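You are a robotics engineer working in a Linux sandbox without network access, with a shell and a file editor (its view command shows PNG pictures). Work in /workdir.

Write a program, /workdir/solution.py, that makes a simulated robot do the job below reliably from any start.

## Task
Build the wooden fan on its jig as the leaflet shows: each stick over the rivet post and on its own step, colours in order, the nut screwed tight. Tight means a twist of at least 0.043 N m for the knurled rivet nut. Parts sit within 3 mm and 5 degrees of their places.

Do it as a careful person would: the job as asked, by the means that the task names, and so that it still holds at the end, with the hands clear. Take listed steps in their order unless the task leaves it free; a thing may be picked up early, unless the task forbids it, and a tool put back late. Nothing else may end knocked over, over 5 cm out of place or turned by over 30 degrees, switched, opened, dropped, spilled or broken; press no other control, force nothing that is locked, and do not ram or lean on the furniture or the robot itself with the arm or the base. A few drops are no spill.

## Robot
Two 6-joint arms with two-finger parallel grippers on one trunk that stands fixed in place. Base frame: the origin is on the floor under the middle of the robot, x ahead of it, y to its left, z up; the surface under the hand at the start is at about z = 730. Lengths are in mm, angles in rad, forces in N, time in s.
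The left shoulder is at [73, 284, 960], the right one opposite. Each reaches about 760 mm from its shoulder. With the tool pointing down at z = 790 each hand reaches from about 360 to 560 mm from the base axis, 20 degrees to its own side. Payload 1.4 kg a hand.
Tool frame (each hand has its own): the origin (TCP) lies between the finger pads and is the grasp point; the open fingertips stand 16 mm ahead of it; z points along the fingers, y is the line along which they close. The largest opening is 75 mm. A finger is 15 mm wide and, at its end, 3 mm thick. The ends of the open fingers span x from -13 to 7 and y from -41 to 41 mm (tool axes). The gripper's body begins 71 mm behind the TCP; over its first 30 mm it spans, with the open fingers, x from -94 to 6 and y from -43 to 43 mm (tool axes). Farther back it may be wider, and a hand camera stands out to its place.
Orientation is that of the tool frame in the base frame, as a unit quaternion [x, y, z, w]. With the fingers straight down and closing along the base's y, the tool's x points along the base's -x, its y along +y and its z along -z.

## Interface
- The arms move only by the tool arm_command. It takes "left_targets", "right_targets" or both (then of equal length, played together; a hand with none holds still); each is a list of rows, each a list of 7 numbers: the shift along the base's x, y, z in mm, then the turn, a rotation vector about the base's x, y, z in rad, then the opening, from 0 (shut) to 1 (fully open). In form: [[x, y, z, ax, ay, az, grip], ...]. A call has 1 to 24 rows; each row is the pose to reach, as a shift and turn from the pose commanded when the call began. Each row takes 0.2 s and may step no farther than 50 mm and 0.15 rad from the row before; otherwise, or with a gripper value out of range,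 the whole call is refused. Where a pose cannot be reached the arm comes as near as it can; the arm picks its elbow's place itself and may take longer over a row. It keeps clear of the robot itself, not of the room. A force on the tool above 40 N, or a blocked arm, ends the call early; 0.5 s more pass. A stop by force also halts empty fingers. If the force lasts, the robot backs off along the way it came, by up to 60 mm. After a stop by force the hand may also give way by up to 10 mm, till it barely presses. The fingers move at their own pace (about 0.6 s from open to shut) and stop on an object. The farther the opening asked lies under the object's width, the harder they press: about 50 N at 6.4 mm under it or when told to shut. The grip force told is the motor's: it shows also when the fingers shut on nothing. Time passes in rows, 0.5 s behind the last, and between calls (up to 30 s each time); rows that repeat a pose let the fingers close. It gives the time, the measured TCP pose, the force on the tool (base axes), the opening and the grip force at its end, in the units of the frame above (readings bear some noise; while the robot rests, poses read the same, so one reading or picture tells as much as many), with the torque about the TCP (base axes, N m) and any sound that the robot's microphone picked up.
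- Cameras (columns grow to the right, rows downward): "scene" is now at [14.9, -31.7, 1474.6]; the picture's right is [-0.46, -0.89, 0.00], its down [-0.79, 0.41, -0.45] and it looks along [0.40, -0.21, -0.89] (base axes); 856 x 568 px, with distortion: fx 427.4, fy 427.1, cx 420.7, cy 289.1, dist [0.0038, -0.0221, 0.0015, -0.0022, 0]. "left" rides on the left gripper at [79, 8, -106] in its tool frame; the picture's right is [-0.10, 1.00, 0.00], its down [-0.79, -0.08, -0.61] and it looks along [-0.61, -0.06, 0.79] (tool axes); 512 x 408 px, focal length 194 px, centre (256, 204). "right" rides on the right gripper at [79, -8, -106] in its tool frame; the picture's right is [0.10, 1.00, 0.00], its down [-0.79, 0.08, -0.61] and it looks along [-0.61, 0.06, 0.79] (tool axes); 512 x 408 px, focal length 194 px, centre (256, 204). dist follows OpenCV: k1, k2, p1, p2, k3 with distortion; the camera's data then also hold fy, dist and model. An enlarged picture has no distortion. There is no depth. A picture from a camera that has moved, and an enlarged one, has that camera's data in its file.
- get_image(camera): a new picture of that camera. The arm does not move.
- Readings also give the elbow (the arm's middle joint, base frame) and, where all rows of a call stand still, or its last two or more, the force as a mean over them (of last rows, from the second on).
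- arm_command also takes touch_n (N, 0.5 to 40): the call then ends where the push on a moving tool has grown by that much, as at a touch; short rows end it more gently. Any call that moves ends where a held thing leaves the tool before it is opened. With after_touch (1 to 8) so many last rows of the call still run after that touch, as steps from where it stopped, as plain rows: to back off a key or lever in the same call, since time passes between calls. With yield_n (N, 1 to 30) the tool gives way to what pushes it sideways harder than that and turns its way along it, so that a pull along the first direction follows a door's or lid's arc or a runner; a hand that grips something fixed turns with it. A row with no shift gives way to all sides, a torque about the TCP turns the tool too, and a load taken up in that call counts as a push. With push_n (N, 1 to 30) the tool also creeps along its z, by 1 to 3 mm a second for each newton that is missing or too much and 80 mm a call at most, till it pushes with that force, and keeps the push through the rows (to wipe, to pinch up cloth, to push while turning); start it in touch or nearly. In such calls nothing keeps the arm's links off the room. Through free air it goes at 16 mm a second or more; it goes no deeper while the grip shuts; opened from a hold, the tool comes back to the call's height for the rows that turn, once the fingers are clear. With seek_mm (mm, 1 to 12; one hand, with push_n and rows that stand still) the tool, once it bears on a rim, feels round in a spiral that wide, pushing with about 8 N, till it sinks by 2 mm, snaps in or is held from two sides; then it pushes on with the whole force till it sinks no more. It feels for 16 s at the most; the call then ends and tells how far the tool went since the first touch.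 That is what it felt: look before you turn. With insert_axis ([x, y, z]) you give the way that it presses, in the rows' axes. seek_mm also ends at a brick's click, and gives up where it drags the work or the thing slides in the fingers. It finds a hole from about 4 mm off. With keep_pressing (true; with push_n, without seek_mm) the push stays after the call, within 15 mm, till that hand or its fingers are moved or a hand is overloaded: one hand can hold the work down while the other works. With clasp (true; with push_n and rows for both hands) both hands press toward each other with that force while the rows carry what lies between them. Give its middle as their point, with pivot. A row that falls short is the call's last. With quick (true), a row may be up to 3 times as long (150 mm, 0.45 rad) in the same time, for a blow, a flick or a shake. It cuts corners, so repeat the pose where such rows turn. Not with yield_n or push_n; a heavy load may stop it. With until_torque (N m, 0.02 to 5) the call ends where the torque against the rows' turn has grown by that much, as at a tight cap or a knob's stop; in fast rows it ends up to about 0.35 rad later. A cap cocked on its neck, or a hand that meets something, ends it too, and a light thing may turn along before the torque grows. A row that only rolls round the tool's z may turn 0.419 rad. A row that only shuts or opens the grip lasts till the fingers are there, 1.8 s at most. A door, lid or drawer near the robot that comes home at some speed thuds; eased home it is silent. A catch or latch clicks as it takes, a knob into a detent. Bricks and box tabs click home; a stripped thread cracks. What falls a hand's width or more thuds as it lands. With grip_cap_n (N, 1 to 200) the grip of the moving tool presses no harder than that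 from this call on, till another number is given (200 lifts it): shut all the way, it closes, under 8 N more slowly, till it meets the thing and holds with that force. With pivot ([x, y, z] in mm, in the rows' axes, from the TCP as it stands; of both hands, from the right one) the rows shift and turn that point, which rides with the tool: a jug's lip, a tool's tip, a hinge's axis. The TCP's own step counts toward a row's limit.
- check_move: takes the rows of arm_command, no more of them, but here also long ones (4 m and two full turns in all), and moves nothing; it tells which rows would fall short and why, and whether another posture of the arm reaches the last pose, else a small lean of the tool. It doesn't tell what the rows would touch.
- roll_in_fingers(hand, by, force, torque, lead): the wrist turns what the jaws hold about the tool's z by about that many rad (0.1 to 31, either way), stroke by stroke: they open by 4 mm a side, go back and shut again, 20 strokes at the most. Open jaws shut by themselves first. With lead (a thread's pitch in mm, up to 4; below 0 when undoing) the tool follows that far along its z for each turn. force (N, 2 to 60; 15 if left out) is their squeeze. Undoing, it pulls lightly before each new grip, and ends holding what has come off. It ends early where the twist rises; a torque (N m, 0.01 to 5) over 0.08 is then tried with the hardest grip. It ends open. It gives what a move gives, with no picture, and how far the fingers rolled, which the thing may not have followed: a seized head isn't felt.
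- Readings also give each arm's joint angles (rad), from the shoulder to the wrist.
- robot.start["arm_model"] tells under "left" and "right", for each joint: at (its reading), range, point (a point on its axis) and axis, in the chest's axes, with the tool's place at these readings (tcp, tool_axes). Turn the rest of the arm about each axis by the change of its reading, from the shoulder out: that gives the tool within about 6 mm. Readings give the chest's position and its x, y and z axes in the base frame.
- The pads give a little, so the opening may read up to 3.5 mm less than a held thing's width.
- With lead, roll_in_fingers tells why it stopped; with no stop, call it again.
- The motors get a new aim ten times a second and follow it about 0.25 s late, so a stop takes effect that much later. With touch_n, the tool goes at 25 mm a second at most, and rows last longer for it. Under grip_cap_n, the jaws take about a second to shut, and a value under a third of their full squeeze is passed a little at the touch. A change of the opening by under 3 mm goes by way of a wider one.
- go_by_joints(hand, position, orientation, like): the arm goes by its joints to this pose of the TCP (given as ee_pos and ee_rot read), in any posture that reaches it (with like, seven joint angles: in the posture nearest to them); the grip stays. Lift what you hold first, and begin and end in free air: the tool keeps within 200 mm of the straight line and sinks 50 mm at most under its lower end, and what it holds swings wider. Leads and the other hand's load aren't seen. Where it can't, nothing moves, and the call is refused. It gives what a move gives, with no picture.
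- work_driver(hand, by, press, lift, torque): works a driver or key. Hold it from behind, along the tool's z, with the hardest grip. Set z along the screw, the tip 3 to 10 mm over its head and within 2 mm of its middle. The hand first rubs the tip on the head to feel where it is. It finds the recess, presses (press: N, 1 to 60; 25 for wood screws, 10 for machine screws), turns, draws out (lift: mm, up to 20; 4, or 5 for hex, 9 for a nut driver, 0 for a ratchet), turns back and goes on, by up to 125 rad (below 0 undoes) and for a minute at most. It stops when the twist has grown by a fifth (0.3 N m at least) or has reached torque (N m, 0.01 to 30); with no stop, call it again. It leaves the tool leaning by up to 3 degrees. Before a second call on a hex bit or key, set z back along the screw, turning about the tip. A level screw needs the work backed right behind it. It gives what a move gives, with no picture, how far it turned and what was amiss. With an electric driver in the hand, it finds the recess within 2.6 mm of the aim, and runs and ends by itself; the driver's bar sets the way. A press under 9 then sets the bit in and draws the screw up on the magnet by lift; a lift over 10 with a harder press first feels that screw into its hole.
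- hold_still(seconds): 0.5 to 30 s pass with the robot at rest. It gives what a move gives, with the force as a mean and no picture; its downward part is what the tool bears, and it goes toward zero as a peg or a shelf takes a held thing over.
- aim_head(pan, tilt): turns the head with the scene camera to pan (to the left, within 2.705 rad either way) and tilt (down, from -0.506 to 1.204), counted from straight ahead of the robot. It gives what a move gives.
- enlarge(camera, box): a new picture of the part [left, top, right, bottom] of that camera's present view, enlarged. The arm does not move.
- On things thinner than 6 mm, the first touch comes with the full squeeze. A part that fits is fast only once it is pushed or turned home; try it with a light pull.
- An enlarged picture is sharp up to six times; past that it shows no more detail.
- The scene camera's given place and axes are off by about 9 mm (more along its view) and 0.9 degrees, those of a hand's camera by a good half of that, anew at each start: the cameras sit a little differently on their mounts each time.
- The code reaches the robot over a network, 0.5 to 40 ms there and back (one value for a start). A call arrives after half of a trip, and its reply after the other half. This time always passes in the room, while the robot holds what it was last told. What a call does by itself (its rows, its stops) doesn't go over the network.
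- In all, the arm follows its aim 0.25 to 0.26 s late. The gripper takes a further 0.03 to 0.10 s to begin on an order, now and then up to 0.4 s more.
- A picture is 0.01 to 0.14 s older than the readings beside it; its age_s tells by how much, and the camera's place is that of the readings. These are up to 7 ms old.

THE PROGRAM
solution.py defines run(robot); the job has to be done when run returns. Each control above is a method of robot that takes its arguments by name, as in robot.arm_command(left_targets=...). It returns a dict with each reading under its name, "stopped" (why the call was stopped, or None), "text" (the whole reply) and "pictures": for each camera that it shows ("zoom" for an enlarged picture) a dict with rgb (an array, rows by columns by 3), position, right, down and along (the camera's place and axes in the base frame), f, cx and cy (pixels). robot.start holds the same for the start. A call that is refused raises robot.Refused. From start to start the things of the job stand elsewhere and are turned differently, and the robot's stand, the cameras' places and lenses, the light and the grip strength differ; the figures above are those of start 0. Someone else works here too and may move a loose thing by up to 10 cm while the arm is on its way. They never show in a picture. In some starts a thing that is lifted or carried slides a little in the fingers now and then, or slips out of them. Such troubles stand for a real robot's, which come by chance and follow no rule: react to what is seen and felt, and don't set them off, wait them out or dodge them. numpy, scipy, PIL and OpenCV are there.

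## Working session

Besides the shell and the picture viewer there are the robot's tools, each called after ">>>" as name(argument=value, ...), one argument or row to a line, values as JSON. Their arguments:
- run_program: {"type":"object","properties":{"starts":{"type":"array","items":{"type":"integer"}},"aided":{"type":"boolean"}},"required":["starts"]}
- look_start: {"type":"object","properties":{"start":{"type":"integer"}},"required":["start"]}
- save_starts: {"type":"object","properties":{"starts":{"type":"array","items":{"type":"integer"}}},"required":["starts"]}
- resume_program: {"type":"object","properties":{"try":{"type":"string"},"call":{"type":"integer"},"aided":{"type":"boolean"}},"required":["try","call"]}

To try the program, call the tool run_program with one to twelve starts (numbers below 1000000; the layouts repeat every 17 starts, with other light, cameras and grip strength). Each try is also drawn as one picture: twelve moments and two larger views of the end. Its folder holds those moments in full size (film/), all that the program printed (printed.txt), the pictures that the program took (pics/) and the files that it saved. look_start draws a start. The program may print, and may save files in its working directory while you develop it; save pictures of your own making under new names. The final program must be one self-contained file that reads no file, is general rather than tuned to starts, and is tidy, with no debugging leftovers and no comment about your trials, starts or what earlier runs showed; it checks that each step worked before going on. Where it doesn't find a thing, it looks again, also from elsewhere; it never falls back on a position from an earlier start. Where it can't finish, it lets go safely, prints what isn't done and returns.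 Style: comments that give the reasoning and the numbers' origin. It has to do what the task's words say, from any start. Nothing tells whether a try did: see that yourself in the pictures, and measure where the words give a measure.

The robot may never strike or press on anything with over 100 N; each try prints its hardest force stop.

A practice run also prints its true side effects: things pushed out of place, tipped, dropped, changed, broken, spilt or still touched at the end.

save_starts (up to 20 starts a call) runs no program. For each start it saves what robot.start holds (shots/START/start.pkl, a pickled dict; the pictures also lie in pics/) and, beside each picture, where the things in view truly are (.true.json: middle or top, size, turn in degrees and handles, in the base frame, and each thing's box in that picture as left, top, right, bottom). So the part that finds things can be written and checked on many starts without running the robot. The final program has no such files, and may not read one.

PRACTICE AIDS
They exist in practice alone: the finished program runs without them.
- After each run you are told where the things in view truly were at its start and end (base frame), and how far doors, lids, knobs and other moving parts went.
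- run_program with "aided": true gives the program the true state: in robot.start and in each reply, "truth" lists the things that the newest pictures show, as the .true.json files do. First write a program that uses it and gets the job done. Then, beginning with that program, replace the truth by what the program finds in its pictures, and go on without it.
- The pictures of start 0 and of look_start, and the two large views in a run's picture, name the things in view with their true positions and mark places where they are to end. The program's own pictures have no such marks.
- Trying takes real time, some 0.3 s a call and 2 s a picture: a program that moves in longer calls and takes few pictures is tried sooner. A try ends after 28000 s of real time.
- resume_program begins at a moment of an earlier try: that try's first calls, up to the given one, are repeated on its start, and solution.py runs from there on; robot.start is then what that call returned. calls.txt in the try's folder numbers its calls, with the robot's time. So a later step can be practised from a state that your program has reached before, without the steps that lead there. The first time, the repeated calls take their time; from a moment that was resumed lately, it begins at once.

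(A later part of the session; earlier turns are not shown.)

```bash
cd /workdir && cat src/70_job* 
```

```text
# ------------------------------------------------------------------------------------------
# The job, in the leaflet's order.
# ------------------------------------------------------------------------------------------

HALF_FAN = ["guard", "red", "orange", "yellow", "green", "blue"]
# Where a hand goes to look round: its x, how far inward of its shoulder, its z, its yaw inward and
# its pitch (degrees). It goes outward only as far as the room is known to be free.
LOOKOUTS = [(330, 0, 975, 0, 12), (310, 170, 975, 20, 12), (270, 20, 960, 0, -15),
            (250, 240, 940, 0, -15), (270, -200, 960, -35, 0), (400, 90, 930, 0, 14),
            (380, 280, 920, 0, 14), (380, -150, 930, -30, 12), (300, 90, 900, -25, 0), (300, 200, 900, 45, 0)]
SETBACKS = 12  # for one part, before giving up


def leaflet():
    """The name of each part in turn, with the poses on the jig that all count as its place."""
    top = STEP_HEIGHTS[-1] - GUARD_KIND.bottom
    steps = [("post", -SOCKET_DEPTH, 0), ("washer", WASHER_HEIGHT, 0)]
    steps += [(name, height - KINDS[name].bottom, angle)
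              for name, height, angle in zip(HALF_FAN + HALF_FAN[::-1], STEP_HEIGHTS, STEP_ANGLES)]
    steps += [("washer", top + WASHER_HEIGHT, 0), ("nut", POST_TOP + NUT_HEIGHT + 0.5, 0)]
    return [(name, np.array([level(z * Z, yaw + more) for more in
                             np.linspace(0, 2 * np.pi, KINDS[name].folds, endpoint=False)]))
            for name, z, yaw in steps]


class Job(Hands):
    def __init__(self, robot):
        super().__init__(robot)
        self.steps, self.tight = leaflet(), False
        self.working, self.table = self.arms[0], None
        self.direct = False  # whether the part in hand was taken so that it can go straight to its place

    @property
    def to_do(self):
        return self.steps[len(self.fitted()):]

    def lacking(self, name):
        held = sum(bool(arm.held) and arm.held.name == name for arm in self.arms)
        return sum(other == name for other, _ in self.to_do) - held - len(self.loose(name))

    def missing(self):
        return {name for name in KINDS if self.lacking(name) > 0} | ({"jig"} - {
            thing.name for thing in self.world.things})

    def needed(self):
        return {"jig", *(name for name, _ in self.to_do[:1])}

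    def use(self, arm):
        if self.working is not arm:
            self.working.travel(self.working.rest, 900)
        self.working = arm

    def look_round(self, setbacks):
        """Looks from place to place till each arm knows its errors and nothing is missing."""
        lookouts = [(arm, *lookout) for pair in range(0, len(LOOKOUTS), 2) for arm in self.arms[::-1]
                    for lookout in LOOKOUTS[pair:pair + 2]]
        first, last = self.table is None, self.working
        if not first:  # what has gone missing is most likely near where the hand was at work
            lookouts.sort(key=lambda lookout: length((self.lookout(*lookout) - last.place)[:2, 3])
                          + 200 * (lookout[0] is not last))
            for thing in self.world.things:  # and what has fallen may have nudged others
                self.world.loosen(thing, doubt(3, 0.3, 0.01, 2))
        for count, (arm, *lookout) in enumerate(lookouts, 1):
            self.use(arm)
            arm.opening = 0 if arm.calibrated else OPENING
            # Each new round looks a little differently.
            arm.travel(self.lookout(arm, *lookout) @ level(yaw=0.25 * np.sin(setbacks)), 900)
            if not arm.calibrated:
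                self.calibrate(arm)
            if arm.calibrated:
                self.search(arm, self.missing(), count > 4 or not first)
            for name in COLOURS:
                if self.lacking(name) < 0:  # the one known nearest to the newest has been moved there
                    *older, newest = self.loose(name)
                    self.world.forget(min(older or [newest], key=lambda old: length((old.pose - newest.pose)[:3, 3])))
            if first and self.world.things:
                self.mark_out()
            if not self.missing() and all(arm.calibrated for arm in self.arms) and (count >= 4 or not first):
                break
        if self.missing() & self.needed() or first and self.missing():
            self.vain_rounds += 1
            raise Trouble("not found: " + ", ".join(sorted(self.missing())))
        self.vain_rounds = 0
        if first:
            self.table = self.mark_out()

    def lookout(self, arm, x, inward, z, yaw, pitch):
        inward = max(inward, min(130 - arm.room, 0))
        return hand([x, arm.base[1] - arm.sign * inward, z], -arm.sign * yaw * DEGREE, pitch * DEGREE)

    def mark_out(self):
        """The table reaches at least as far as the things on it, and so does the free room.

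        Each arm is to rest folded up high, and turned as far outward as that room allows.
        """
        corners = np.vstack([apply(*obstacle) for obstacle in self.obstacles()])[:, :2]
        for arm in self.arms:
            arm.room = np.max(arm.sign * (corners[:, 1] - arm.base[1]))
            # The folded hand stands 300 mm out from the swing axis.
            swing = arm.sign * np.arcsin(np.clip(arm.room / 300, 0, 0.85))
            arm.rest = hand(arm.base + turn(swing * Z) @ [200, 0, 30], swing)
        return corners.min(axis=0) - 15, corners.max(axis=0)

    def obstacles(self, but=None):
        obstacles = [(thing.place, thing.kind.corners) for thing in self.world.things if thing is not but]
        if self.jig in self.world.things:
            obstacles += [(self.jig.pose @ level(yaw=angle), step) for angle, step in zip(STEP_ANGLES, STEPS)]
        return obstacles + [(place, RACK) for place in self.racks]

    def plan_for(self, thing, goals):
        obstacles = self.obstacles(thing)
        if isinstance(thing.kind, Toppled):
            upright = thing.kind.upright
            spots = free_spots(upright, obstacles, self.table)
            costs = taking(self.arms, upright, spots, obstacles).min(axis=(0, 2))
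            spots = spots[costs <= costs.min() + 0.5] @ pose(upright.bottom * Z)
            stood = np.array([level(yaw=yaw) @ thing.kind.stood for yaw in np.arange(0, 360, 20) * DEGREE])
            goals = (inverse(self.jig.pose) @ spots[:, None] @ stood).reshape(-1, 4, 4)
        return plan(self.arms, thing, goals, self.jig.pose, obstacles, self.table)

    def choose(self):
        """Of two like parts, takes one that lies in the way, else the one that leaves the easier work."""
        name, goals = self.to_do[0]
        later, choices = [goals for other, goals in self.to_do[1:] if other == name], []
        for thing in [thing for thing in self.loose(name) if thing.strayed or thing.times_laid] or self.loose(name):
            cost, *way = self.plan_for(thing, goals)
            cost += sum(min(self.plan_for(other, then)[0], 100) for then in later
                        for other in self.loose(name) if other is not thing)
            choices.append((cost, thing, *way))
        return min(choices, key=lambda choice: choice[0])

    def make_room(self, part, setbacks):
        """Drags a part toward the side where a finger has the more room; the sides take turns in a tie."""
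        obstacles = self.obstacles(part)
        costs = taking(self.arms, part.kind, part.pose, obstacles) + 2 * part.kind.costs
        arm, grip = np.unravel_index(np.argmin(costs), costs.shape)
        tool, sides = part.pose @ part.kind.grips[grip], (-1, 1)[::(-1) ** (setbacks % 2)]
        side = max(sides, key=lambda side: finger_room(
            part, tool, np.array([[0, side * 22, TIP]]), obstacles).min(initial=20))
        self.use(self.arms[arm])
        self.drag(self.working, part, part.kind.grips[grip], side * unit(tool[:3, 1] * (X + Y)))

    def fetch(self, setbacks):
        cost, part, arm, grip, goal, direct = self.choose()
        if cost == np.inf:
            self.world.forget(part)  # it may have been seen amiss
            raise Trouble(f"neither arm can bring the {part.name} to its place")
        if self.hemmed_in and part.strayed:
            return self.make_room(part, setbacks)
        self.direct = direct and not isinstance(part.kind, Toppled)
        self.use(arm)
        self.pick(arm, part, grip)
        if self.direct:
            self.deliver(arm, goal)
        elif direct:
            self.lay_down(arm, self.jig.pose @ goal)
            self.world.forget(part)  # a new look tells how it has come to stand
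        else:
            self.lay_down(arm, goal)

    def deliver(self, arm, goal):
        {POST_KIND: self.seat_post, NUT_KIND: self.start_nut}.get(arm.held.kind, self.thread)(arm, goal)
        self.checked = False
        self.let_go(arm, goal, self.jig)

    def put_aside(self, arm):
        """Lays the held part where it is easiest to take up again, else where it came from."""
        part, obstacles = arm.held, self.obstacles(arm.held)
        spots = free_spots(part.kind, obstacles, self.table)
        tools = spots @ inverse(part.pose)
        costs = (strain(arm, tools) + bumping(tools, obstacles)
                 + taking(self.arms, part.kind, spots, obstacles).min(axis=(0, 2)))
        self.lay_down(arm, spots[np.argmin(costs)] if np.isfinite(costs).any() else part.came_from)

    def check(self):
        """The last part must lie within the task's 3 mm and 5 degrees, with a margin, in some view."""
        part, views = self.fitted()[-1], viewpoints(self.arms, self.jig.pose)
        if length((self.working.place - self.jig.pose)[:2, 3]) < 60 and self.working.place[2, 3] < 880:
            views.insert(0, (self.working, None))
        for arm, tool in views:
            if tool is not None:
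                self.use(arm)
                arm.travel(tool, CRUISE)
                self.see_jig(arm, 8)
            step = self.offset(arm, part)
            if step is not None and length(step[:2]) < 2.5 and abs(step[2]) < 3 and abs(step[5]) < 4 * DEGREE:
                self.checked = True
                return
        self.checked = True
        self.lose(part)

    def advance(self, setbacks):
        """Does the next thing, whatever state the last one has left."""
        holding = next((arm for arm in self.arms if arm.held), None)
        if self.table is None or self.missing() & self.needed():
            self.look_round(setbacks)
        elif holding:
            self.use(holding)
            goals = self.to_do[0][1]
            costs = strain(holding, self.aim(holding, goals))
            if self.direct and setbacks % 3 and costs.min() < 4 * HANDOVER:
                self.deliver(holding, goals[np.argmin(costs)])
            else:
                self.put_aside(holding)
        elif not self.checked:
            self.check()
        elif self.to_do:
            self.fetch(setbacks)
        else:
            nut = self.fitted()[-1]
            arm, *stroke = best_stroke(self.arms, self.jig.pose @ level(nut.pose[2, 3] * Z))
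            self.use(arm)
            self.tighten(arm, nut, *stroke)
            self.tight = True

    def withdraw(self):
        """After a setback: finds out whether the part is still held, and lifts the hand clear."""
        arm = self.working
        if arm.held:
            arm.set_fingers(0)
            if not self.holds(arm, arm.held.kind):
                self.world.forget(arm.held)
                arm.held = None
        if not arm.held:
            arm.set_fingers(min(arm.width + 8, OPENING))
        arm.move(raised(clear_of_stand(arm.place), max(CRUISE + 25 - arm.place[2, 3], 1)), 8)
        self.attempt(arm.regain)

    def work(self):
        """Goes on till the nut is tight, or till one step has cost too much."""
        (moves, setbacks), went_well = np.zeros((2, len(self.steps) + 1), int), True
        while not self.tight and setbacks.max() <= SETBACKS and moves.max() <= 4 * SETBACKS and self.vain_rounds < 3:
            went_well = (went_well or self.attempt(self.withdraw)) and self.attempt(
                self.advance, setbacks[len(self.fitted())])
            moves[len(self.fitted())] += 1
            setbacks[len(self.fitted())] += not went_well

    def attempt(self, action, *arguments):
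        try:
            action(*arguments)
        except (Trouble, self.working.robot.Refused) as trouble:
            print(f"Setback: {trouble}.")
            return False
        return True

    def leave(self, arm):
        """Sets down whatever the hand still holds, and takes it clear."""
        self.use(arm)
        self.withdraw()
        if arm.held:
            self.attempt(self.put_aside, arm)
        arm.travel(arm.rest, 900)


def run(robot):
    job = Job(robot)
    for arm in job.arms:
        job.attempt(arm.regain)
        job.attempt(arm.travel, arm.rest, 940)
    job.work()
    for arm in job.arms:
        if arm is job.working or arm.held:
            job.attempt(job.leave, arm)
    if not job.tight:
        print("Not done: " + ", ".join([f"fit the {name}" for name, _ in job.to_do] + ["tighten the nut."]))
```

```bash
cd /workdir && ls runs | tail -14 && ls runs/036_start204 | head -30 && cat my/ck.py && cat my/p5.py && cat dev/lg.sh && cat dev/build.sh
```

```text
035_start200
035_start202
036_start204
036_start205
036_start210
036_start211
036_start213
036_start214
036_start215
036_start216
036_start217
036_start218
036_start219
036_start220
calls.txt
ck_101.pkl
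ck_103.pkl
ck_123.pkl
ck_147.pkl
ck_149.pkl
ck_172.pkl
ck_174.pkl
ck_203.pkl
ck_205.pkl
ck_231.pkl
ck_235.pkl
ck_264.pkl
ck_268.pkl
ck_290.pkl
ck_292.pkl
ck_314.pkl
ck_316.pkl
ck_338.pkl
ck_340.pkl
ck_355.pkl
ck_384.pkl
ck_386.pkl
ck_4.pkl
ck_400.pkl
ck_429.pkl
ck_431.pkl
ck_445.pkl
ck_451.pkl
ck_465.pkl
import sys; _a=sys.argv; sys.argv=['x']; exec(open('/workdir/dev/v.py').read().split("if __name__")[0]); sys.argv=_a
def load(path):
    class U(pickle.Unpickler):
        def persistent_load(s, n):
            if n == 'lens': return Picture(pickle.load(open('/workdir/shots/0/start.pkl', 'rb'))['pictures']['right'])
            return None if n == 'robot' else eval(n)
    job=U(open(path,'rb')).load()
    for a in job.arms: a.shunned=getattr(a,'shunned',[])
    for t in job.world.things: t.__dict__.pop('shape',None); t.strayed=getattr(t,'strayed',False)
    job.hemmed_in=getattr(job,'hemmed_in',False); job.slips=getattr(job,'slips',0); job.vain_rounds=getattr(job,'vain_rounds',0)
    return job
def cks(run): return sorted(glob.glob(f'/workdir/runs/{run}/ck_*.pkl'),key=lambda f:int(f.split('_')[-1][:-4]))
def at_pano(job, r, c):
    """puts the arm where it was for the panorama of call c"""
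    side=[l for l in open(r.dir+'/log.txt') if f'c{c}] SEARCHED' in l][0].split('SEARCHED ')[1].split()[0]
    arm=job.arms[side=='right']; d=json.load(open(r.files[c-1][:-4]+'.json'))
    cam=pose(d['position'],Rotation.from_matrix(np.array([d['right'],d['down'],d['along']]).T).as_matrix())
    class R: start=pickle.load(open('/workdir/shots/0/start.pkl','rb'))
    arm.joints=arm.solve(cam@inverse(Arm(R,side).mount)); arm.width=0; job.world.fade(arm)
    return arm, r.picture(c)
exec(open('/workdir/my/ck.py').read()); import time
for run,c in (('187',234),('187',271),('194',376),('194',412),('197',410),('197',426),('190',None),('202',None)):
  cs=[c] if c else [int(l.split(' c')[1].split(']')[0]) for l in open(f'/workdir/runs/035_start{run}/log.txt') if 'PLAN' in l][1:]
  for c in cs:
    job=load(f'/workdir/runs/035_start{run}/ck_{c}.pkl'); t0=time.time(); cost,t,a,g,e,d=job.choose()
    old=[l for l in open(f'/workdir/runs/035_start{run}/log.txt') if f'c{c}] PLAN' in l][0].split('PLAN')[1].split()[1]
    print(run,c,t.name,t.strayed,round(cost,1),old,a.side,g[:3,3].round(),dg(step_between(DOWN,g))[3:].round(),d,round(time.time()-t0,1),flush=True)
#!/bin/bash
# lg.sh RUN from_call to_call [extra grep -v pattern]
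awk -v a=$2 -v b=$3 '{ if (match($0,/ c[0-9]+\]/)) { c=substr($0,RSTART+2,RLENGTH-3)+0 } if (c>=a && c<=b) print }' /workdir/runs/$1/log.txt | grep -v -e learn -e CHECKPOINT -e "${4:-zzzz}" | sed -e 's/ dq \[.*//' -e 's/ [0-9.]*s$//' -e 's/  */ /g' -e 's/^\[ *[0-9.]* /[/' | cut -c1-170
#!/bin/bash
# build.sh [dev files...]: no args = clean build
cd /workdir; cat src/*.py > solution.py; for f in "$@"; do cat dev/$f.py >> solution.py; done; python3 -m py_compile solution.py
```

```bash
cd /workdir && dev/lg.sh 036_start204 425 530 | cut -c1-190 | head -150
```

```text
[c425] fit353 jig q=0.97 n=322 r=6 [-0.37 0.12 0.16 -0.01 0.05 -0.06]
[c425] MISS [ 0.57 -0.32 -10.48 -0.06 -0.1 -0. ]
[c426] fit354 STICK q=0.94 n=162 r=3 [-0.04 -0.05 0.88 0.34 0.37 0.02]
[c426] in hand [35.71 0.01 19.67 -1.21 -8.82 0.29] 10.6
[c426] MISS [ 0.53 -0.37 -9.6 0.28 0.27 0.02]
[c427] sink miss(read) [ 0.49 -0.24 0.78 0.28 0.27 0.02] F [1.3, -0.8, 4.2]
[c427] let_go right jig
[c428] fingers 19.0 -> 19.5 0.0
[c430] fit355 jig q=0.99 n=359 r=7 [ 0.24 -0.67 1.17 -0.12 -0.05 -0.11]
[c431] fit356 STICK q=0.93 n=248 r=4 [-0.41 -0.6 0.25 0.05 0.06 0.27]
[c431] OFFSET green [-0.41 -0.6 0.25 0.05 0.06 0.27] 22.900000000000002
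[c431] PLAN 6 11.8 yellow [465.25 155.16 750.23] left [ 0. -16. 0.] [ 248.84 -138.01 732.2 ] -90 False
[c432] pick left yellow 
[c434] fit357 STICK q=0.98 n=283 r=18 [ 1.11 -3.67 0.26 0.17 -0.03 -0.25]
[c435] settle miss(read) [ 0.14 0.54 -0.38 -0.01 -0.02 0.23]
[c436] fit358 STICK q=0.98 n=283 r=7 [ 0.52 2.89 -0.74 0.16 -0.07 0.51]
[c437] settle miss(read) [ 0.74 -0.45 -0.71 -0.01 0.14 -0.01]
[c438] fit359 STICK q=0.99 n=283 r=5 [ 0.05 -0.07 -0.13 0.04 -0. -0.05]
[c439] fingers 0 -> 10.6 50.5
[c440] lay_down left 
[c442] settle miss(read) [ 0.13 -0.01 1.75 -0.03 0.04 0.06]
[c443] sink miss(read) [ 0.13 -0.11 7.55 -0.03 0.04 0.05] F [-1.0, 0.5, 6.6]
[c443] let_go left 
[c444] fingers 19.0 -> 18.6 0.1
[c445] PLAN 6 3.5 yellow [ 248.84 -138.01 732.2 ] right [0. 8. 0.] [ 0. 0. 25.1] -31 True
[c446] pick right yellow 
[c448] fit360 STICK q=0.52 n=124 r=20 [-19.59 -19.59 2.19 -0.63 0.82 -4.3 ]
[c448] fit361 STICK q=0.54 n=125 r=20 [-19.29 -16.48 7.66 -0.24 0.71 -4.41]
[c448] fit362 STICK q=0.55 n=123 r=20 [-19.4 -18.39 7.53 -0.31 0.74 -4.38]
[c448] fit363 STICK q=0.56 n=124 r=20 [-19.42 -18.45 7.34 -0.31 0.74 -4.37]
[c448] fit364 STICK q=0.56 n=124 r=20 [-19.44 -18.47 7.24 -0.32 0.74 -4.36]
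[c448] TROUBLE the yellow is not where it was
[c448] withdraw
[c449] fingers 38.4 -> 38.4 0.0
[c451] CALL go_by_joints {'hand': 'right', 'position': [245.4, -169.5, 860.2], 'orientation': [0.694, 0.717, 0.059, -0.033], 'like': [0.346, -0.195, 0.0, 2.529, 0.733, 1.
[c451] look_round 
[c465] fit365 STICK q=0.86 n=283 r=4 [-0.91 -6.29 -7.21 1.59 -6.16 -0.44]
[c465] fit366 STICK q=0.48 n=283 r=4 [ -0. -3.21 -17.61 -4.23 -3.95 -1.41]
[c465] fit367 STICK q=0.57 n=283 r=4 [ 0.49 -4.99 -4.09 -0.66 -3.32 -0.98]
[c465] fit368 STICK q=0.85 n=283 r=4 [ -1.7 -4.6 -20.27 -5.12 -5.19 -0.3 ]
[c465] fit369 STICK q=0.99 n=283 r=4 [ 0.81 0.67 3.94 0.93 0.03 -0.22]
[c465] fit370 STICK q=0.80 n=283 r=4 [ 0.87 -0.1 -2.05 1.09 0.47 0.38]
[c465] fit371 STICK q=0.54 n=283 r=4 [ 0.78 0.74 -4.76 -0.83 -5.49 1.94]
[c465] fit372 STICK q=0.69 n=283 r=4 [ 1.22 -1.01 -6.94 4.22 3.4 0.05]
[c465] fit373 STICK q=0.80 n=283 r=4 [ 1.43 0.14 -3.2 1.06 0.34 0.39]
[c465] fit374 STICK q=0.80 n=283 r=4 [-1.47 0.61 4.31 -2.98 -2.43 -1.09]
[c465] fit375 STICK q=0.76 n=283 r=4 [-5.52 0.54 13.54 -8.34 -1.51 -3.74]
[c465] fit376 STICK q=0.60 n=283 r=4 [-2.31 1.12 3.85 -4.65 -3.65 -3.78]
[c465] fit377 STICK q=0.85 n=283 r=4 [-3.37 -0.55 6.83 0.28 1.9 -0.28]
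[c465] fit378 STICK q=0.50 n=283 r=4 [ 3.67 -0.16 -11.49 1.48 -3.34 1.65]
[c465] fit379 STICK q=0.78 n=283 r=4 [ 4.12 -0.88 -10.21 5.58 3.64 0.4 ]
[c465] fit380 STICK q=0.82 n=283 r=4 [ 0.61 0.12 -1.42 0.71 0.42 0.11]
[c465] fit381 STICK q=0.82 n=283 r=4 [-3.55 0.9 8.63 -4.54 -1.6 -1.61]
[c465] fit382 STICK q=0.77 n=283 r=4 [-6.35 1.95 15.05 -9.44 -0.84 -4.36]
[c465] fit383 STICK q=0.85 n=283 r=4 [-1.5 -0.33 1.08 -0.27 -1.24 0.03]
[c465] fit384 STICK q=0.65 n=283 r=4 [ 1.21 -3.08 -9.02 11.46 5.44 -1.53]
[c465] fit385 STICK q=0.76 n=283 r=4 [ 4.86 -1.07 -11.64 5.48 1.71 0.35]
[c465] fit386 STICK q=0.84 n=283 r=4 [ 1.6 0.32 -3.57 -0.35 -1.18 -0. ]
[c465] fit387 STICK q=0.76 n=283 r=4 [-6.69 1.58 14.05 -5.6 -0.16 -2.15]
[c465] fit388 STICK q=0.72 n=283 r=4 [ -5.68 3.58 13.94 -10.48 -0.45 -4.93]
[c465] fit389 STICK q=0.79 n=283 r=4 [-4.26 -0.36 5.72 -1.62 -1.22 0.09]
[c465] fit390 STICK q=0.78 n=283 r=4 [ 5. -1.76 -11.81 4.97 -0.01 0.58]
[c465] fit391 STICK q=0.80 n=283 r=4 [-0.65 0.22 1.45 -0.85 -0.11 -0.1 ]
[c465] fit392 STICK q=0.69 n=283 r=4 [-7.66 2.12 16.01 -6.09 0.64 -1.99]
[c465] fit393 STICK q=0.84 n=283 r=4 [-5.87 0.49 6.02 -2.97 -1.8 0.02]
[c465] fit394 STICK q=0.71 n=283 r=4 [ 4.07 -1.74 -10.88 6.4 -0.33 0.13]
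[c465] fit395 STICK q=0.84 n=283 r=4 [ 1.41 0.32 -2.72 -2.76 -1.36 -0.08]
[c465] fit396 STICK q=0.80 n=283 r=4 [-13.15 4.04 25.05 -4.97 3.67 -2.07]
[c465] fit397 STICK q=0.82 n=283 r=4 [-7.39 1.48 8.59 -2.94 -0.83 0.01]
[c465] fit398 STICK q=0.76 n=277 r=4 [ 6.27 -2.64 -13.59 6.23 -1.76 0.14]
[c465] fit399 STICK q=0.84 n=283 r=4 [ 0.64 0.35 -0.28 -2.29 -0.14 -0.12]
[c465] fit400 STICK q=0.65 n=283 r=4 [-12.65 4.55 21.25 -3.31 3.12 -1.56]
[c465] SEARCHED right [ 297.4 -210.14 899.11] missing [] [('washer', [281, -591, 752], 3), ('nut', [213, -414, 748], 0), ('yellow*', [213, -196, 736], -97)]
[c465] PLAN 6 82.1 yellow [ 212.69 -195.86 735.92] right [ 12.38 -23.3 -177. ] [ 548.84 -358.01 732.2 ] 90 False
[c465] pick right yellow 
[c468] fit401 STICK q=0.97 n=181 r=16 [-2.91 0.2 -1.87 -0.04 0.4 0.08]
[c469] settle miss(read) [-1.79 -0.25 0.88 -0.21 0.27 0.23]
[c470] fit402 STICK q=0.92 n=182 r=7 [-0.85 -0.47 -1. -0.43 0.37 0.18]
[c471] settle miss(read) [-2.97 -1.36 1.31 -0.21 0.45 0.23]
[c472] fit403 STICK q=0.93 n=184 r=5 [-0.25 0.09 -0.15 -0.11 -0.03 0.14]
[c473] settle miss(read) [-2.11 -0.25 1.27 -0.28 0.33 0.12]
[c474] fit404 STICK q=0.91 n=185 r=5 [-0.78 0.49 -0.07 0.04 -0.02 0.26]
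[c475] settle miss(read) [-1.41 -0.43 1.34 -0.15 0.36 -0.08]
[c476] fit405 STICK q=0.87 n=183 r=5 [ 0.07 -0.22 -0.07 -0.08 -0.09 -0.07]
[c477] sink miss(read) [-1.13 -0.23 5.74 0.02 0.36 0.06] F [1.1, 1.2, 11.7]
[c478] fingers 0 -> 0.0 12.4
[c479] fingers 0 -> 0.0 13.2
[c480] fingers 20.0 -> 19.8 0.1
[c480] TROUBLE the yellow is not where it was
[c480] withdraw
[c481] fingers 27.8 -> 27.5 0.1
[c483] CALL go_by_joints {'hand': 'right', 'position': [220.8, -219.3, 854.6], 'orientation': [-0.682, 0.718, 0.05, -0.131], 'like': [0.606, 0.152, 0.0, 2.248, 1.016, 1.5
[c483] look_round 
[c497] fit406 STICK q=0.88 n=283 r=4 [-0.04 -1.47 5.5 5.59 -4.71 -0.57]
[c497] fit407 STICK q=0.70 n=283 r=4 [ -1.66 3.42 -21.81 -7.04 -12.35 -3.72]
[c497] fit408 STICK q=0.87 n=283 r=4 [ -1.65 2.3 -20.15 -6.49 -3.74 -0.28]
[c497] fit409 STICK q=0.88 n=283 r=4 [-0.72 0.79 -5.95 -2.56 -0.01 0.3 ]
[c497] fit410 STICK q=0.99 n=283 r=4 [-0.36 0.03 -0.27 -0.24 0.79 0.16]
[c497] fit411 STICK q=1.00 n=283 r=4 [ 0.51 0.09 10.51 6.62 2.85 -0.48]
[c497] fit412 STICK q=0.88 n=283 r=4 [ 0.77 1.38 11.73 10.07 -0.88 -1.1 ]
[c497] fit413 STICK q=0.66 n=283 r=4 [-0.26 0.77 0.72 4.37 0.87 -0.62]
[c497] fit414 STICK q=0.97 n=283 r=4 [-2.24 3.76 7.91 1.8 -1.76 0.25]
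[c497] fit415 STICK q=0.83 n=283 r=4 [ 5.96 -12.97 -21.5 -3.56 4.67 -0.24]
[c497] fit416 STICK q=0.97 n=283 r=4 [-3.03 6.13 10.39 1.73 -1.9 0.23]
[c497] fit417 STICK q=0.77 n=283 r=4 [-0.81 -0.14 2.39 -0.08 2.37 -0.35]
[c497] fit418 STICK q=0.58 n=283 r=4 [-1.46 0.12 -0.49 -0.29 -2.7 0.6 ]
[c497] fit419 STICK q=0.76 n=283 r=4 [ 4.37 3.93 -16.76 4.12 2.02 0.05]
[c497] fit420 STICK q=0.77 n=283 r=4 [-2.03 -1.82 5.44 0.07 2.22 -0.29]
[c497] fit421 STICK q=0.76 n=283 r=4 [-4.15 -1.88 15.21 -5.46 0.33 -1.32]
[c497] fit422 STICK q=0.84 n=283 r=4 [ 1.11 1.19 -3.18 0.04 -0.63 0.03]
[c497] fit423 STICK q=0.78 n=283 r=4 [ 4.47 2.93 -14.39 7.17 6.41 -0.5 ]
[c497] fit424 STICK q=0.83 n=283 r=4 [-1.57 -1.07 4.04 0.79 2.55 -0.15]
[c497] fit425 STICK q=0.84 n=283 r=4 [-5.54 -2.95 18.71 -5.29 1.62 -1. ]
[c497] fit426 STICK q=0.83 n=283 r=4 [-0.7 0.27 0.73 -0.44 -0.44 -0.36]
[c497] fit427 STICK q=0.80 n=283 r=4 [ 6.35 4.27 -19.45 5.1 0.46 -0.29]
[c497] fit428 STICK q=0.83 n=283 r=4 [ 0.3 1.05 -0.98 -0.54 -0.42 -0.36]
[c497] fit429 STICK q=0.82 n=283 r=4 [-7.29 -3.38 22.81 -5.1 3.22 -1.07]
[c497] fit430 STICK q=0.85 n=283 r=4 [-0.55 -0.72 1.57 -0.37 -0.22 0.18]
[c497] fit431 STICK q=0.79 n=283 r=4 [ 7.99 3.82 -21.78 2.7 -2.54 0.29]
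[c497] fit432 STICK q=0.83 n=283 r=4 [-0.11 -0.43 1.8 -0.64 0.3 0.17]
[c497] fit433 STICK q=0.86 n=283 r=4 [-6.25 -3.81 21.58 -3.34 4.46 -0.01]
[c497] fit434 STICK q=0.82 n=269 r=4 [-5.12 -2.77 9.86 -0.23 0.59 0.16]
[c497] fit435 STICK q=0.77 n=266 r=4 [ 5.66 2.3 -16.68 -2.02 -4.06 0.35]
[c497] fit436 STICK q=0.82 n=269 r=4 [-1.73 -1.27 4.75 -0.45 0.68 0.18]
[c497] fit437 STICK q=0.77 n=270 r=4 [-6.91 -3.69 20.97 -1.07 4.89 0.34]
[c497] fit438 STICK q=0.90 n=283 r=4 [-1.17 0.64 1.36 0.4 -1.84 0.26]
[c497] fit439 STICK q=0.83 n=283 r=4 [ 13.25 -16.5 -25.37 -3.04 1.45 -0.97]
[c497] fit440 STICK q=0.90 n=283 r=4 [-1.17 0.67 1.36 0.4 -1.81 0.26]
[c497] fit441 STICK q=0.99 n=218 r=4 [-0.09 0.57 -0.52 -0. 0.41 0.16]
[c497] fit442 STICK q=0.99 n=218 r=4 [-1.1 -0.91 1.17 0.09 0.28 0.21]
[c497] fit443 STICK q=0.98 n=219 r=4 [ 10.07 28.63 -17.95 5.42 2.3 3.31]
[c497] SEARCHED right [ 267.99 -280.72 955.42] missing [] [('washer', [281, -591, 752], 3), ('nut', [212, -414, 748], 0), ('yellow*', [210, -196, 732], -96)]
[c497] PLAN 6 inf yellow [ 209.97 -196.05 732.26] left [0. 8. 0.] [ 0. 0. 25.1] -31 True
[c497] TROUBLE neither arm can bring the yellow to its place
[c497] withdraw
[c498] fingers 8.0 -> 8.0 0.0
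[c500] CALL go_by_joints {'hand': 'right', 'position': [263.6, -278.4, 953.9], 'orientation': [0.096, 0.988, -0.024, -0.119], 'like': [0.059, 0.134, 0.0, 1.855, 1.396, 1.
[c500] look_round 
[c514] fit444 STICK q=0.88 n=283 r=4 [-0.99 -1.07 -9.65 2.82 0.53 -0.1 ]
[c514] fit445 STICK q=0.67 n=283 r=4 [ -1.23 3.82 -18.44 -6.53 -10.95 -3.37]
[c514] fit446 STICK q=0.84 n=283 r=4 [ -1.15 2.6 -17.07 -6.13 -3.51 -0.33]
[c514] fit447 STICK q=0.89 n=283 r=4 [-0.78 0.96 -9.71 -3.89 1.13 0.43]
[c514] fit448 STICK q=0.99 n=283 r=4 [-0.11 -0.06 0.37 0.16 1.8 0.06]
[c514] fit449 STICK q=1.00 n=283 r=4 [ 0.59 0.02 9.32 6.81 1.01 -0.58]
[c514] fit450 STICK q=0.85 n=283 r=4 [ 0.1 0.96 1.77 6.31 1.2 -0.79]
[c514] fit451 STICK q=0.78 n=283 r=4 [ 0.4 3.35 2.89 10.07 0.79 -1.23]
[c514] fit452 STICK q=0.99 n=283 r=4 [-0.82 1.35 2.88 0.81 -1.3 0.07]
[c514] fit453 STICK q=0.61 n=283 r=4 [-3.55 3.41 9.74 2.11 -3. -0.26]
[c514] fit454 STICK q=0.99 n=283 r=4 [-1.07 2.05 3.68 0.78 -1.34 0.06]
[c514] fit455 STICK q=0.80 n=283 r=4 [-1.62 -1.48 4.86 -0.68 0.69 -0.21]
```

```bash
cd /workdir && grep -l -i "drag\|make_room" runs/*/log.txt; grep -n "drag" dev/wrap.py; dev/lg.sh 036_start204 497 700 'fit[0-9]' | cut -c1-200 | head -70
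```

```text
runs/034_start172/log.txt
runs/035_start187/log.txt
runs/035_start194/log.txt
runs/035_start197/log.txt
[c497] SEARCHED right [ 267.99 -280.72 955.42] missing [] [('washer', [281, -591, 752], 3), ('nut', [212, -414, 748], 0), ('yellow*', [210, -196, 732], -96)]
[c497] PLAN 6 inf yellow [ 209.97 -196.05 732.26] left [0. 8. 0.] [ 0. 0. 25.1] -31 True
[c497] TROUBLE neither arm can bring the yellow to its place
[c497] withdraw
[c498] fingers 8.0 -> 8.0 0.0
[c500] CALL go_by_joints {'hand': 'right', 'position': [263.6, -278.4, 953.9], 'orientation': [0.096, 0.988, -0.024, -0.119], 'like': [0.059, 0.134, 0.0, 1.855, 1.396, 1.
[c500] look_round 
[c514] SEARCHED right [ 267.87 -279.97 958.92] missing [] [('washer', [281, -591, 751], 3), ('nut', [213, -414, 748], 0), ('yellow*', [210, -194, 732], -96)]
[c514] PLAN 6 81.5 yellow [ 210.38 -194.49 732.35] right [ 12.38 -23.3 -177. ] [ 548.84 -358.01 732.2 ] 90 False
[c517] settle miss(read) [-1.55 -0.53 -0.93 0.02 0.49 0.02]
[c518] sink miss(read) [-1.76 -0.85 5.49 -0.07 0.41 0.03] F [0.6, 0.2, 11.1]
[c519] CALL arm_command {} right hand out of reach, approached as far as the arm can: row 7 (row 7: the arm would meet the robot's body; short by 5.0 mm and 0.0 rad) | ri
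[c519] TROUBLE the right arm fell short: out of reach
[c519] withdraw
[c520] fingers 8.0 -> 8.0 0.2
[c522] CALL go_by_joints {'hand': 'right', 'position': [205.0, -216.8, 849.7], 'orientation': [-0.686, 0.714, 0.051, -0.128], 'like': [0.653, 0.119, 0.0, 2.311, 0.981, 1.
[c522] PLAN 6 inf yellow [ 208.68 -195.46 732.59] left [0. 8. 0.] [ 0. 0. 25.1] -31 True
[c522] TROUBLE neither arm can bring the yellow to its place
[c522] withdraw
[c523] fingers 16.0 -> 16.0 0.1
[c525] CALL go_by_joints {'hand': 'right', 'position': [203.4, -217.1, 854.8], 'orientation': [-0.687, 0.713, 0.052, -0.134], 'like': [0.656, 0.112, 0.0, 2.299, 1.011, 1.
[c525] look_round 
[c539] SEARCHED right [ 267.8 -279.18 957.6 ] missing [] [('washer', [281, -591, 751], 3), ('nut', [213, -414, 748], 0), ('yellow*', [210, -196, 733], -96)]
[c539] PLAN 6 inf yellow [ 209.78 -196.05 732.84] left [0. 8. 0.] [ 0. 0. 25.1] -31 True
[c539] TROUBLE neither arm can bring the yellow to its place
[c539] withdraw
[c540] fingers 8.0 -> 8.0 0.0
[c542] CALL go_by_joints {'hand': 'right', 'position': [264.5, -275.6, 956.1], 'orientation': [-0.137, 0.983, 0.01, -0.12], 'like': [0.134, 0.141, 0.0, 1.84, 1.403, 1.552
[c542] look_round 
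[c556] SEARCHED right [ 268.54 -279.65 960.25] missing [] [('washer', [281, -591, 751], 3), ('nut', [213, -414, 748], 0), ('yellow*', [209, -196, 734], -96)]
[c556] PLAN 6 inf yellow [ 209.08 -195.92 733.62] left [0. 8. 0.] [ 0. 0. 25.1] -31 True
[c556] TROUBLE neither arm can bring the yellow to its place
[c556] withdraw
[c557] fingers 8.0 -> 8.0 0.0
[c559] CALL go_by_joints {'hand': 'right', 'position': [265.2, -276.7, 958.7], 'orientation': [-0.05, 0.992, -0.003, -0.112], 'like': [0.106, 0.129, 0.0, 1.836, 1.401, 1.
[c559] look_round 
[c573] SEARCHED right [ 269.27 -281.18 960.52] missing [] [('washer', [281, -591, 751], 3), ('nut', [213, -414, 748], 0), ('yellow*', [209, -196, 733], -96)]
[c573] PLAN 6 inf yellow [ 208.58 -195.81 733.41] left [0. 8. 0.] [ 0. 0. 25.1] -31 True
[c573] TROUBLE neither arm can bring the yellow to its place
[c573] withdraw
[c574] fingers 8.0 -> 8.0 0.1
[c576] CALL go_by_joints {'hand': 'right', 'position': [264.5, -278.9, 958.0], 'orientation': [0.064, 0.991, -0.015, -0.114], 'like': [0.063, 0.126, 0.0, 1.843, 1.401, 1.
[c576] look_round 
[c590] SEARCHED right [ 269.96 -280.21 960.28] missing [] [('washer', [281, -591, 751], 3), ('nut', [213, -414, 748], 0), ('yellow*', [208, -196, 733], -96), ('red*', [30
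[c590] PLAN 6 inf yellow [ 208.32 -195.93 733.36] left [0. 8. 0.] [ 0. 0. 25.1] -31 True
[c590] TROUBLE neither arm can bring the yellow to its place
[c590] withdraw
[c591] fingers 8.0 -> 8.0 0.1
[c593] CALL go_by_joints {'hand': 'right', 'position': [265.6, -277.7, 957.6], 'orientation': [0.106, 0.988, -0.02, -0.111], 'like': [0.054, 0.124, 0.0, 1.845, 1.398, 1.5
[c593] look_round 
[c607] SEARCHED right [ 268.92 -281.25 958.31] missing [] [('washer', [281, -591, 751], 3), ('nut', [213, -414, 748], 0), ('red*', [308, -233, 773], 58), ('yellow*', [208
[c607] PLAN 6 inf yellow [ 207.88 -194.84 733.73] left [0. 8. 0.] [ 0. 0. 25.1] -31 True
[c607] TROUBLE neither arm can bring the yellow to its place
[c607] withdraw
[c608] fingers 8.0 -> 8.0 0.0
[c610] CALL go_by_joints {'hand': 'right', 'position': [264.9, -278.3, 955.9], 'orientation': [0.036, 0.992, -0.012, -0.119], 'like': [0.073, 0.14, 0.0, 1.841, 1.401, 1.5
[c610] look_round 
[c624] SEARCHED right [ 269.82 -279.82 960.54] missing [] [('washer', [281, -591, 751], 3), ('nut', [213, -414, 748], 0), ('red*', [398, -440, 752], -84), ('yellow*', [20
[c624] PLAN 6 inf yellow [ 207.51 -194.25 733.03] left [0. 8. 0.] [ 0. 0. 25.1] -31 True
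[c624] TROUBLE neither arm can bring the yellow to its place
[c624] withdraw
[c625] fingers 8.0 -> 8.0 0.0
[c627] CALL go_by_joints {'hand': 'right', 'position': [266.9, -276.8, 957.9], 'orientation': [-0.084, 0.991, 0.004, -0.108], 'like': [0.113, 0.127, 0.0, 1.838, 1.393, 1.
[c627] look_round 
[c641] SEARCHED right [ 269.73 -280.17 959.05] missing [] [('washer', [281, -591, 751], 3), ('nut', [213, -414, 748], 0), ('red*', [398, -440, 752], -84), ('yellow*', [20
[c641] PLAN 6 inf yellow [ 207.69 -194.9 733.85] left [0. 8. 0.] [ 0. 0. 25.1] -31 True
[c641] TROUBLE neither arm can bring the yellow to its place
[c641] withdraw
[c642] fingers 8.0 -> 8.0 0.1
[c644] CALL go_by_joints {'hand': 'right', 'position': [266.9, -276.9, 956.3], 'orientation': [-0.14, 0.984, 0.009, -0.113], 'like': [0.131, 0.136, 0.0, 1.838, 1.395, 1.5
```

```bash
cd /workdir && ls runs/036_start205 | grep -v ck_ ; ls runs/036_start205/film; cat dev/wrap.py; cat dev/y1.py
```

```text
calls.txt
film
film.png
fits.pkl
log.txt
pano20.jpg
pano20.json
pano34.jpg
pano34.json
pano50.jpg
pano50.json
pano64.jpg
pano64.json
pano79.jpg
pano79.json
pecks.pkl
pics
printed.txt
solution.py
00_0s.png
01_46s.png
02_86s.png
03_116s.png
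04_167s.png
05_234s.png
06_328s.png
07_454s.png
08_622s.png
09_731s.png
10_859s.png
11_969s.png


# ================= development wrapper (not part of the final program) =================
import zlib, pickle, time, os, json, traceback
np.set_printoptions(precision=2, suppress=True, linewidth=200)
_LOG = open('log.txt', 'w'); _FITS = []; _PECKS = []; _STATE = dict(t=0.0, calls=0, pic=0)
def log(*a):
    print(f"[{_STATE['t']:6.1f} c{_STATE['calls']}]", *a, file=_LOG, flush=True)
def dg(s): return np.r_[s[:3], s[3:] / DEGREE]
class _Robot:
    def __init__(s, r): s._r = r; s.start = r.start; s.Refused = r.Refused
    def __getattr__(s, n):
        if n.startswith('__'): raise AttributeError(n)
        def f(**kw):
            r = getattr(s._r, n)(**kw); _STATE['calls'] += 1; _STATE['t'] = r.get('time_s', _STATE['t']); _STATE['last'] = r if 'right_wrist_force' in r else _STATE.get('last')
            if n not in ('arm_command', 'enlarge', 'get_image') or r.get('stopped') or 'reach' in r['text'] or 'sound' in r['text'] or 'heard' in r['text'] or 'short' in r['text']:
                log('CALL', n, {k: v for k, v in kw.items() if 'targets' not in k}, ' | '.join(l for l in r['text'].split('\n') if not l.startswith(('left_', 'right_', 'chest', 'time_s', 'head'))))
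            return r
        return f
def overlay(view, shape, place, label=''):
    im = (np.clip((view.picture.rgb[:, :, ::-1] / 255) ** .75 * 1.1, 0, 1) * 255).astype(np.uint8).copy()
    px = view.draw(shape, place)[1]; ok = view.free[view.cell(px)] > 0
    for u in px[ok]: cv2.circle(im, (int(round(u[0])), int(round(u[1]))), 0 if view.picture.focal < 300 else 1, (255, 0, 255), -1)
    cv2.putText(im, label, (4, 400), 0, .5, (0, 0, 255), 1, cv2.LINE_AA); return im
_best_fit = best_fit
def best_fit(views, shape, place, prior, radius, yaws=(0.0,), *a, **kw):
    t = time.process_time(); fit = _best_fit(views, shape, place, prior, radius, yaws, *a, **kw); n = len(_FITS)
    name = {id(k.shape): s for s, k in globals().items() if isinstance(k, Kind)}.get(id(shape), 'other').replace('_KIND', ''); tag = 'jig' if name == 'other' and shape.lines and np.ptp(shape.lines[0][:, 0]) > 100 else name
    log(f'  fit{n} {tag} q={fit.quality:.2f} n={fit.count} r={radius:.0f}', dg(fit.step), f'{time.process_time() - t:.2f}s')
    _FITS.append(dict(name=name, tag=tag, shape=None if name != 'other' else [l.astype(np.float32) for l in shape.lines], bodies=shape.bodies if name == 'other' else None, place=place, prior=prior, radius=radius, yaws=yaws, step=fit.step, q=fit.quality,
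                      views=[(v.picture.number, v.camera, zlib.compress(np.packbits(v.free).tobytes())) for v in views]))
    return fit
_pic_init = Picture.__init__
def _pi(s, data):
    _pic_init(s, data); s.number = _STATE['calls']
Picture.__init__ = _pi
def _traced(cls, name, after=None):
    f = getattr(cls, name)
    def g(s, *a, **kw):
        if not after: log(name, *[getattr(x, 'name', getattr(x, 'side', '')) for x in a])
        r = f(s, *a, **kw)
        if after: after(s, a, r)
        return r
    setattr(cls, name, g)
_traced(Arm, 'settle', lambda s, a, r: log('  settle miss(read)', dg(step_between(a[0], s.place)), 'dq', (s.joints - s.joints_for(a[0])) * 1e3, s.led * 1e3) or _PECKS.append((s.side, s.joints, s.solve(s.sent), s.joints_for(a[0]), np.sign(s.led), s.joints_for(raised(a[0], 20)))))
_make_up = Arm.make_up
def _mu(s, tool):
    m = step_between(tool, s.place)[:3]; _make_up(s, tool); log('  make_up', m, '->', step_between(tool, s.place)[:3])
Arm.make_up = _mu
_traced(Arm, 'sink', lambda s, a, r: log('  sink miss(read)', dg(step_between(a[0], s.place)), 'F', _STATE['last'][s.side + '_wrist_force']))
_traced(Arm, 'set_fingers', lambda s, a, r: log('  fingers', a[0], '->', s.width, _STATE['last'][s.side + '_gripper_force']))
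_traced(World, 'learn', lambda s, a, r: log('    learn', a[1].name, a[1].pose[:3, 3], round(yaw_of(a[1].pose) / DEGREE, 1), 'off', a[0].offsets / DEGREE, 'left', dg(a[0].leftover)))
_trouble = Trouble.__init__
def _tr(s, *a):
    log('TROUBLE', *a); _STATE['lost'] = _STATE.get('lost', 0) + ('not found' in a[0]); _trouble(s, *a)
Trouble.__init__ = _tr
for _n in ('pick', 'let_go', 'arrive', 'engage', 'lay_down', 'start_nut', 'tighten'): _traced(Hands, _n)
for _n in ('look_round', 'withdraw', 'put_aside', 'leave'): _traced(Job, _n)
_traced(Hands, 'miss', lambda s, a, r: log('  MISS', dg(r)))
_traced(Hands, 'see_held', lambda s, a, r: log('  in hand', dg(step_between(DOWN, a[0].held.pose)), a[0].width))
_traced(Hands, 'see_post', lambda s, a, r: log('  post', r.step[:2], round(r.quality, 2), r.count))
_traced(Hands, 'offset', lambda s, a, r: log('OFFSET', a[1].name, None if r is None else dg(r), a[1].pose[2, 3]))
_traced(Eyes, 'calibrate', lambda s, a, r: log('CAL', a[0].side, a[0].calibrated, a[0].mount[:3, 3]))
_traced(Eyes, 'search', lambda s, a, r: log('SEARCHED', a[0].side, a[0].place[:3, 3], 'missing', sorted(s.missing()), [(t.name + '*' * (t.kind.folds == 1), t.pose[:3, 3].round().astype(int).tolist(), round(yaw_of(t.pose) / DEGREE)) for t in s.world.things if (t.name in SMALL_PARTS or t.strayed) and not t.carrier]))
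_traced(Arm, 'swing', lambda s, a, r: log('  swing', round(a[2] / DEGREE), round(a[3] / DEGREE), 'twist', s.twist, 'w', s.width, 'F', _STATE['last'][s.side + '_wrist_force'], 'miss', dg(step_between(a[0] @ level(yaw=a[3]) @ a[1], s.place))))
_traced(Job, 'choose', lambda s, a, r: log('PLAN', len(s.to_do), f'{r[0]:.1f}', r[1].name, r[1].pose[:3, 3], r[2].side, dg(step_between(DOWN, r[3]))[3:], r[4][:3, 3], round(yaw_of(r[4]) / DEGREE), r[5]))
_advance = Job.advance
def _adv(s, n):
    if _STATE['calls'] > 1200: raise KeyboardInterrupt
    checkpoint(s, f'fitted {len(s.fitted())} setbacks {n}'); _advance(s, n)
Job.advance = _adv
_panorama = Arm.panorama
def _pano(s):
    p = _panorama(s); cv2.imwrite(f'pano{p.number}.jpg', np.clip(p.rgb[:, :, ::-1], 0, 255).astype(np.uint8), [cv2.IMWRITE_JPEG_QUALITY, 96])
    json.dump(dict(f=float(p.focal), cx=float(p.centre[0] + .5), cy=float(p.centre[1] + .5)), open(f'pano{p.number}.json', 'w')); return p
Arm.panorama = _pano
class _Pickler(pickle.Pickler):
    def persistent_id(s, o):
        if isinstance(o, _Robot): return 'robot'
        if isinstance(o, Picture): return 'lens'
        if isinstance(o, (Kind, Shape)):
            for n, k in globals().items():
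                if n == 'TOPPLED':
                    for nn, kk in k.items():
                        if kk is o or kk.shape is o: return f'TOPPLED["{nn}"]' + ('' if kk is o else '.shape')
                if n.endswith('_KIND') and (k is o or k.shape is o): return n + ('' if k is o else '.shape')
        if isinstance(o, type) and o.__name__ in ('Job', 'Arm', 'World', 'Thing'): return o.__name__
def checkpoint(job, tag=''):
    _Pickler(open(f"ck_{_STATE['calls']}.pkl", 'wb')).dump(job); log('CHECKPOINT', tag)
def restore(robot, path):
    class U(pickle.Unpickler):
        def persistent_load(s, n):
            if n == 'lens': return Picture(pickle.load(open('/workdir/shots/0/start.pkl', 'rb'))['pictures']['right'])
            return robot if n == 'robot' else eval(n)
    _STATE['calls'] = int(path.split('_')[-1][:-4]); job = U(open(path, 'rb')).load()
    job.steps = leaflet(); job.last_turns = getattr(job, 'last_turns', 0.0)
    if not hasattr(job.arms[0], 'shift'):
        for a in job.arms: a.shift = np.zeros(6)
        old = job.world.doubt; keep = np.r_[0:6, 12:18, 18:24, 30:36, 36:len(old) + 12]
        job.world.doubt = np.zeros((len(old) + 12,) * 2); job.world.doubt[np.ix_(keep, keep)] = old
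    for a in job.arms: a.read(robot.start)
    return job
def finish(robot, path):
    job = restore(robot, path); job.work()
    for arm in job.arms:
        if arm is job.working or arm.held: job.attempt(job.leave, arm)
    print('tight' if job.tight else 'NOT DONE'); return job
_run = globals().get('run')
def run(robot):
    try: (globals().get('main') or _run)(_Robot(robot))
    except KeyboardInterrupt: print('dev stop')
    except Exception: log(traceback.format_exc()); print(traceback.format_exc()[-150:])
    finally: pickle.dump(_FITS, open('fits.pkl', 'wb')); pickle.dump(_PECKS, open('pecks.pkl', 'wb'))

# ---- experiment: pick, forced drop on the way, search, pick again
_START = int(os.getcwd().split('start')[-1].split('/')[0]) if 'start' in os.getcwd() else -1
_rng = np.random.default_rng(_START + 1); _X = dict(cut=None, drops=0, done=False, name=None, truth=[]); _CAP = 400
class _Next(BaseException): pass
_play = Arm.play
def _cutplay(s, path, **o):
    if _X['cut'] is None or not s.held: return _play(s, path, **o)
    n = max(1, int(_X['cut'] * len(path))); _X['cut'] = None; _play(s, path[:n]); s.opening = s.held.kind.width + 14
    _play(s, list(path[n:n + 2]) + [path[min(n + 1, len(path) - 1)]] * 3); log('FORCED DROP at', s.place[:3, 3]); raise Trouble('dev drop')
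Arm.play = _cutplay
def _deliver(s, arm, goal):
    mouth = raised(goal, POST_TOP - arm.held.kind.bottom - goal[2, 3]) if arm.held.name != 'post' else raised(goal, SOCKET_DEPTH)
    if _X['drops'] > 0: _X['drops'] -= 1; _X['cut'] = _rng.uniform(0.05, 0.6 if arm.held.name == 'nut' else 0.8)
    s.arrive(arm, mouth); _X['done'] = True; log('RECOVERED', arm.held.name); s.put_aside(arm); raise _Next
Job.deliver = _deliver
_taken = Eyes.taken
def _tk(s, place, name, lying):
    x, y, _ = apply(inverse(s.jig.pose), place[:3, 3])
    return _taken(s, place, name, lying) or name == 'nut' and abs(np.hypot(x, y) - 137) < 22 and abs(np.arctan2(y, x)) < STEP_ANGLES[0] + 0.25
Eyes.taken = _tk
_rg = _Robot.__getattr__
def _ga(s, n):
    f = _rg(s, n)
    def g(**k):
        r = f(**k)
        if n == 'get_image' and r.get('truth'):
            t = r['truth']; t = t.get('things', t) if isinstance(t, dict) else t
            log('  truth', [(x['name'][:9], x['centre'], x['yaw'], x.get('tilt')) for x in t if _X['name'] and _X['name'] in x['name']])
        return r
    return g
_Robot.__getattr__ = _ga
_traced(Hands, 'drag'); _traced(Eyes, 'reconsider')
def _adv2(s, n):
    if _STATE['calls'] > _CAP: raise KeyboardInterrupt
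    if _STATE['calls'] > _X.get('until', 9999): raise _Next
    checkpoint(s, f'fitted {len(s.fitted())} setbacks {n}'); _advance(s, n)
Job.advance = _adv2
def main(robot):
    job = Job(robot)
    for arm in job.arms: job.attempt(arm.regain); job.attempt(arm.travel, arm.rest, 940)
    while job.table is None: job.attempt(job.advance, 0)
    rest = list(_rng.permutation(list(COLOURS) + ['washer']))
    order = (['nut'] if _START % 17 in (0, 1, 2, 8, 11, 14, 16) else ['post']) + rest
    res = []
    try:
        for name in order:
            k = [i for i, (n, _) in enumerate(job.steps) if n == name]; k = k[0] if _rng.random() < .5 else k[-1]
            job.steps.insert(0, job.steps.pop(k)); job.vain_rounds = 0; job.hemmed_in = False; c0 = _STATE['calls']
            _X.update(drops=1, done=False, name=name, until=c0 + (170 if name in TOPPLED else 110)); log('TEST', name); res.append(f'{name} ...')
            try: job.work()
            except _Next: pass
            res[-1] = f"{name} {'ok' if _X['done'] else 'FAIL'} {_STATE['calls'] - c0}"; log('RESULT', res[-1])
            if not _X['done']:
                job.attempt(job.withdraw)
                if job.working.held: job.attempt(job.put_aside, job.working)
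                job.steps = [st for st in job.steps if st[0] != name]
                for t in job.loose(name) if name in COLOURS else []: pass
    finally: print(res)
```

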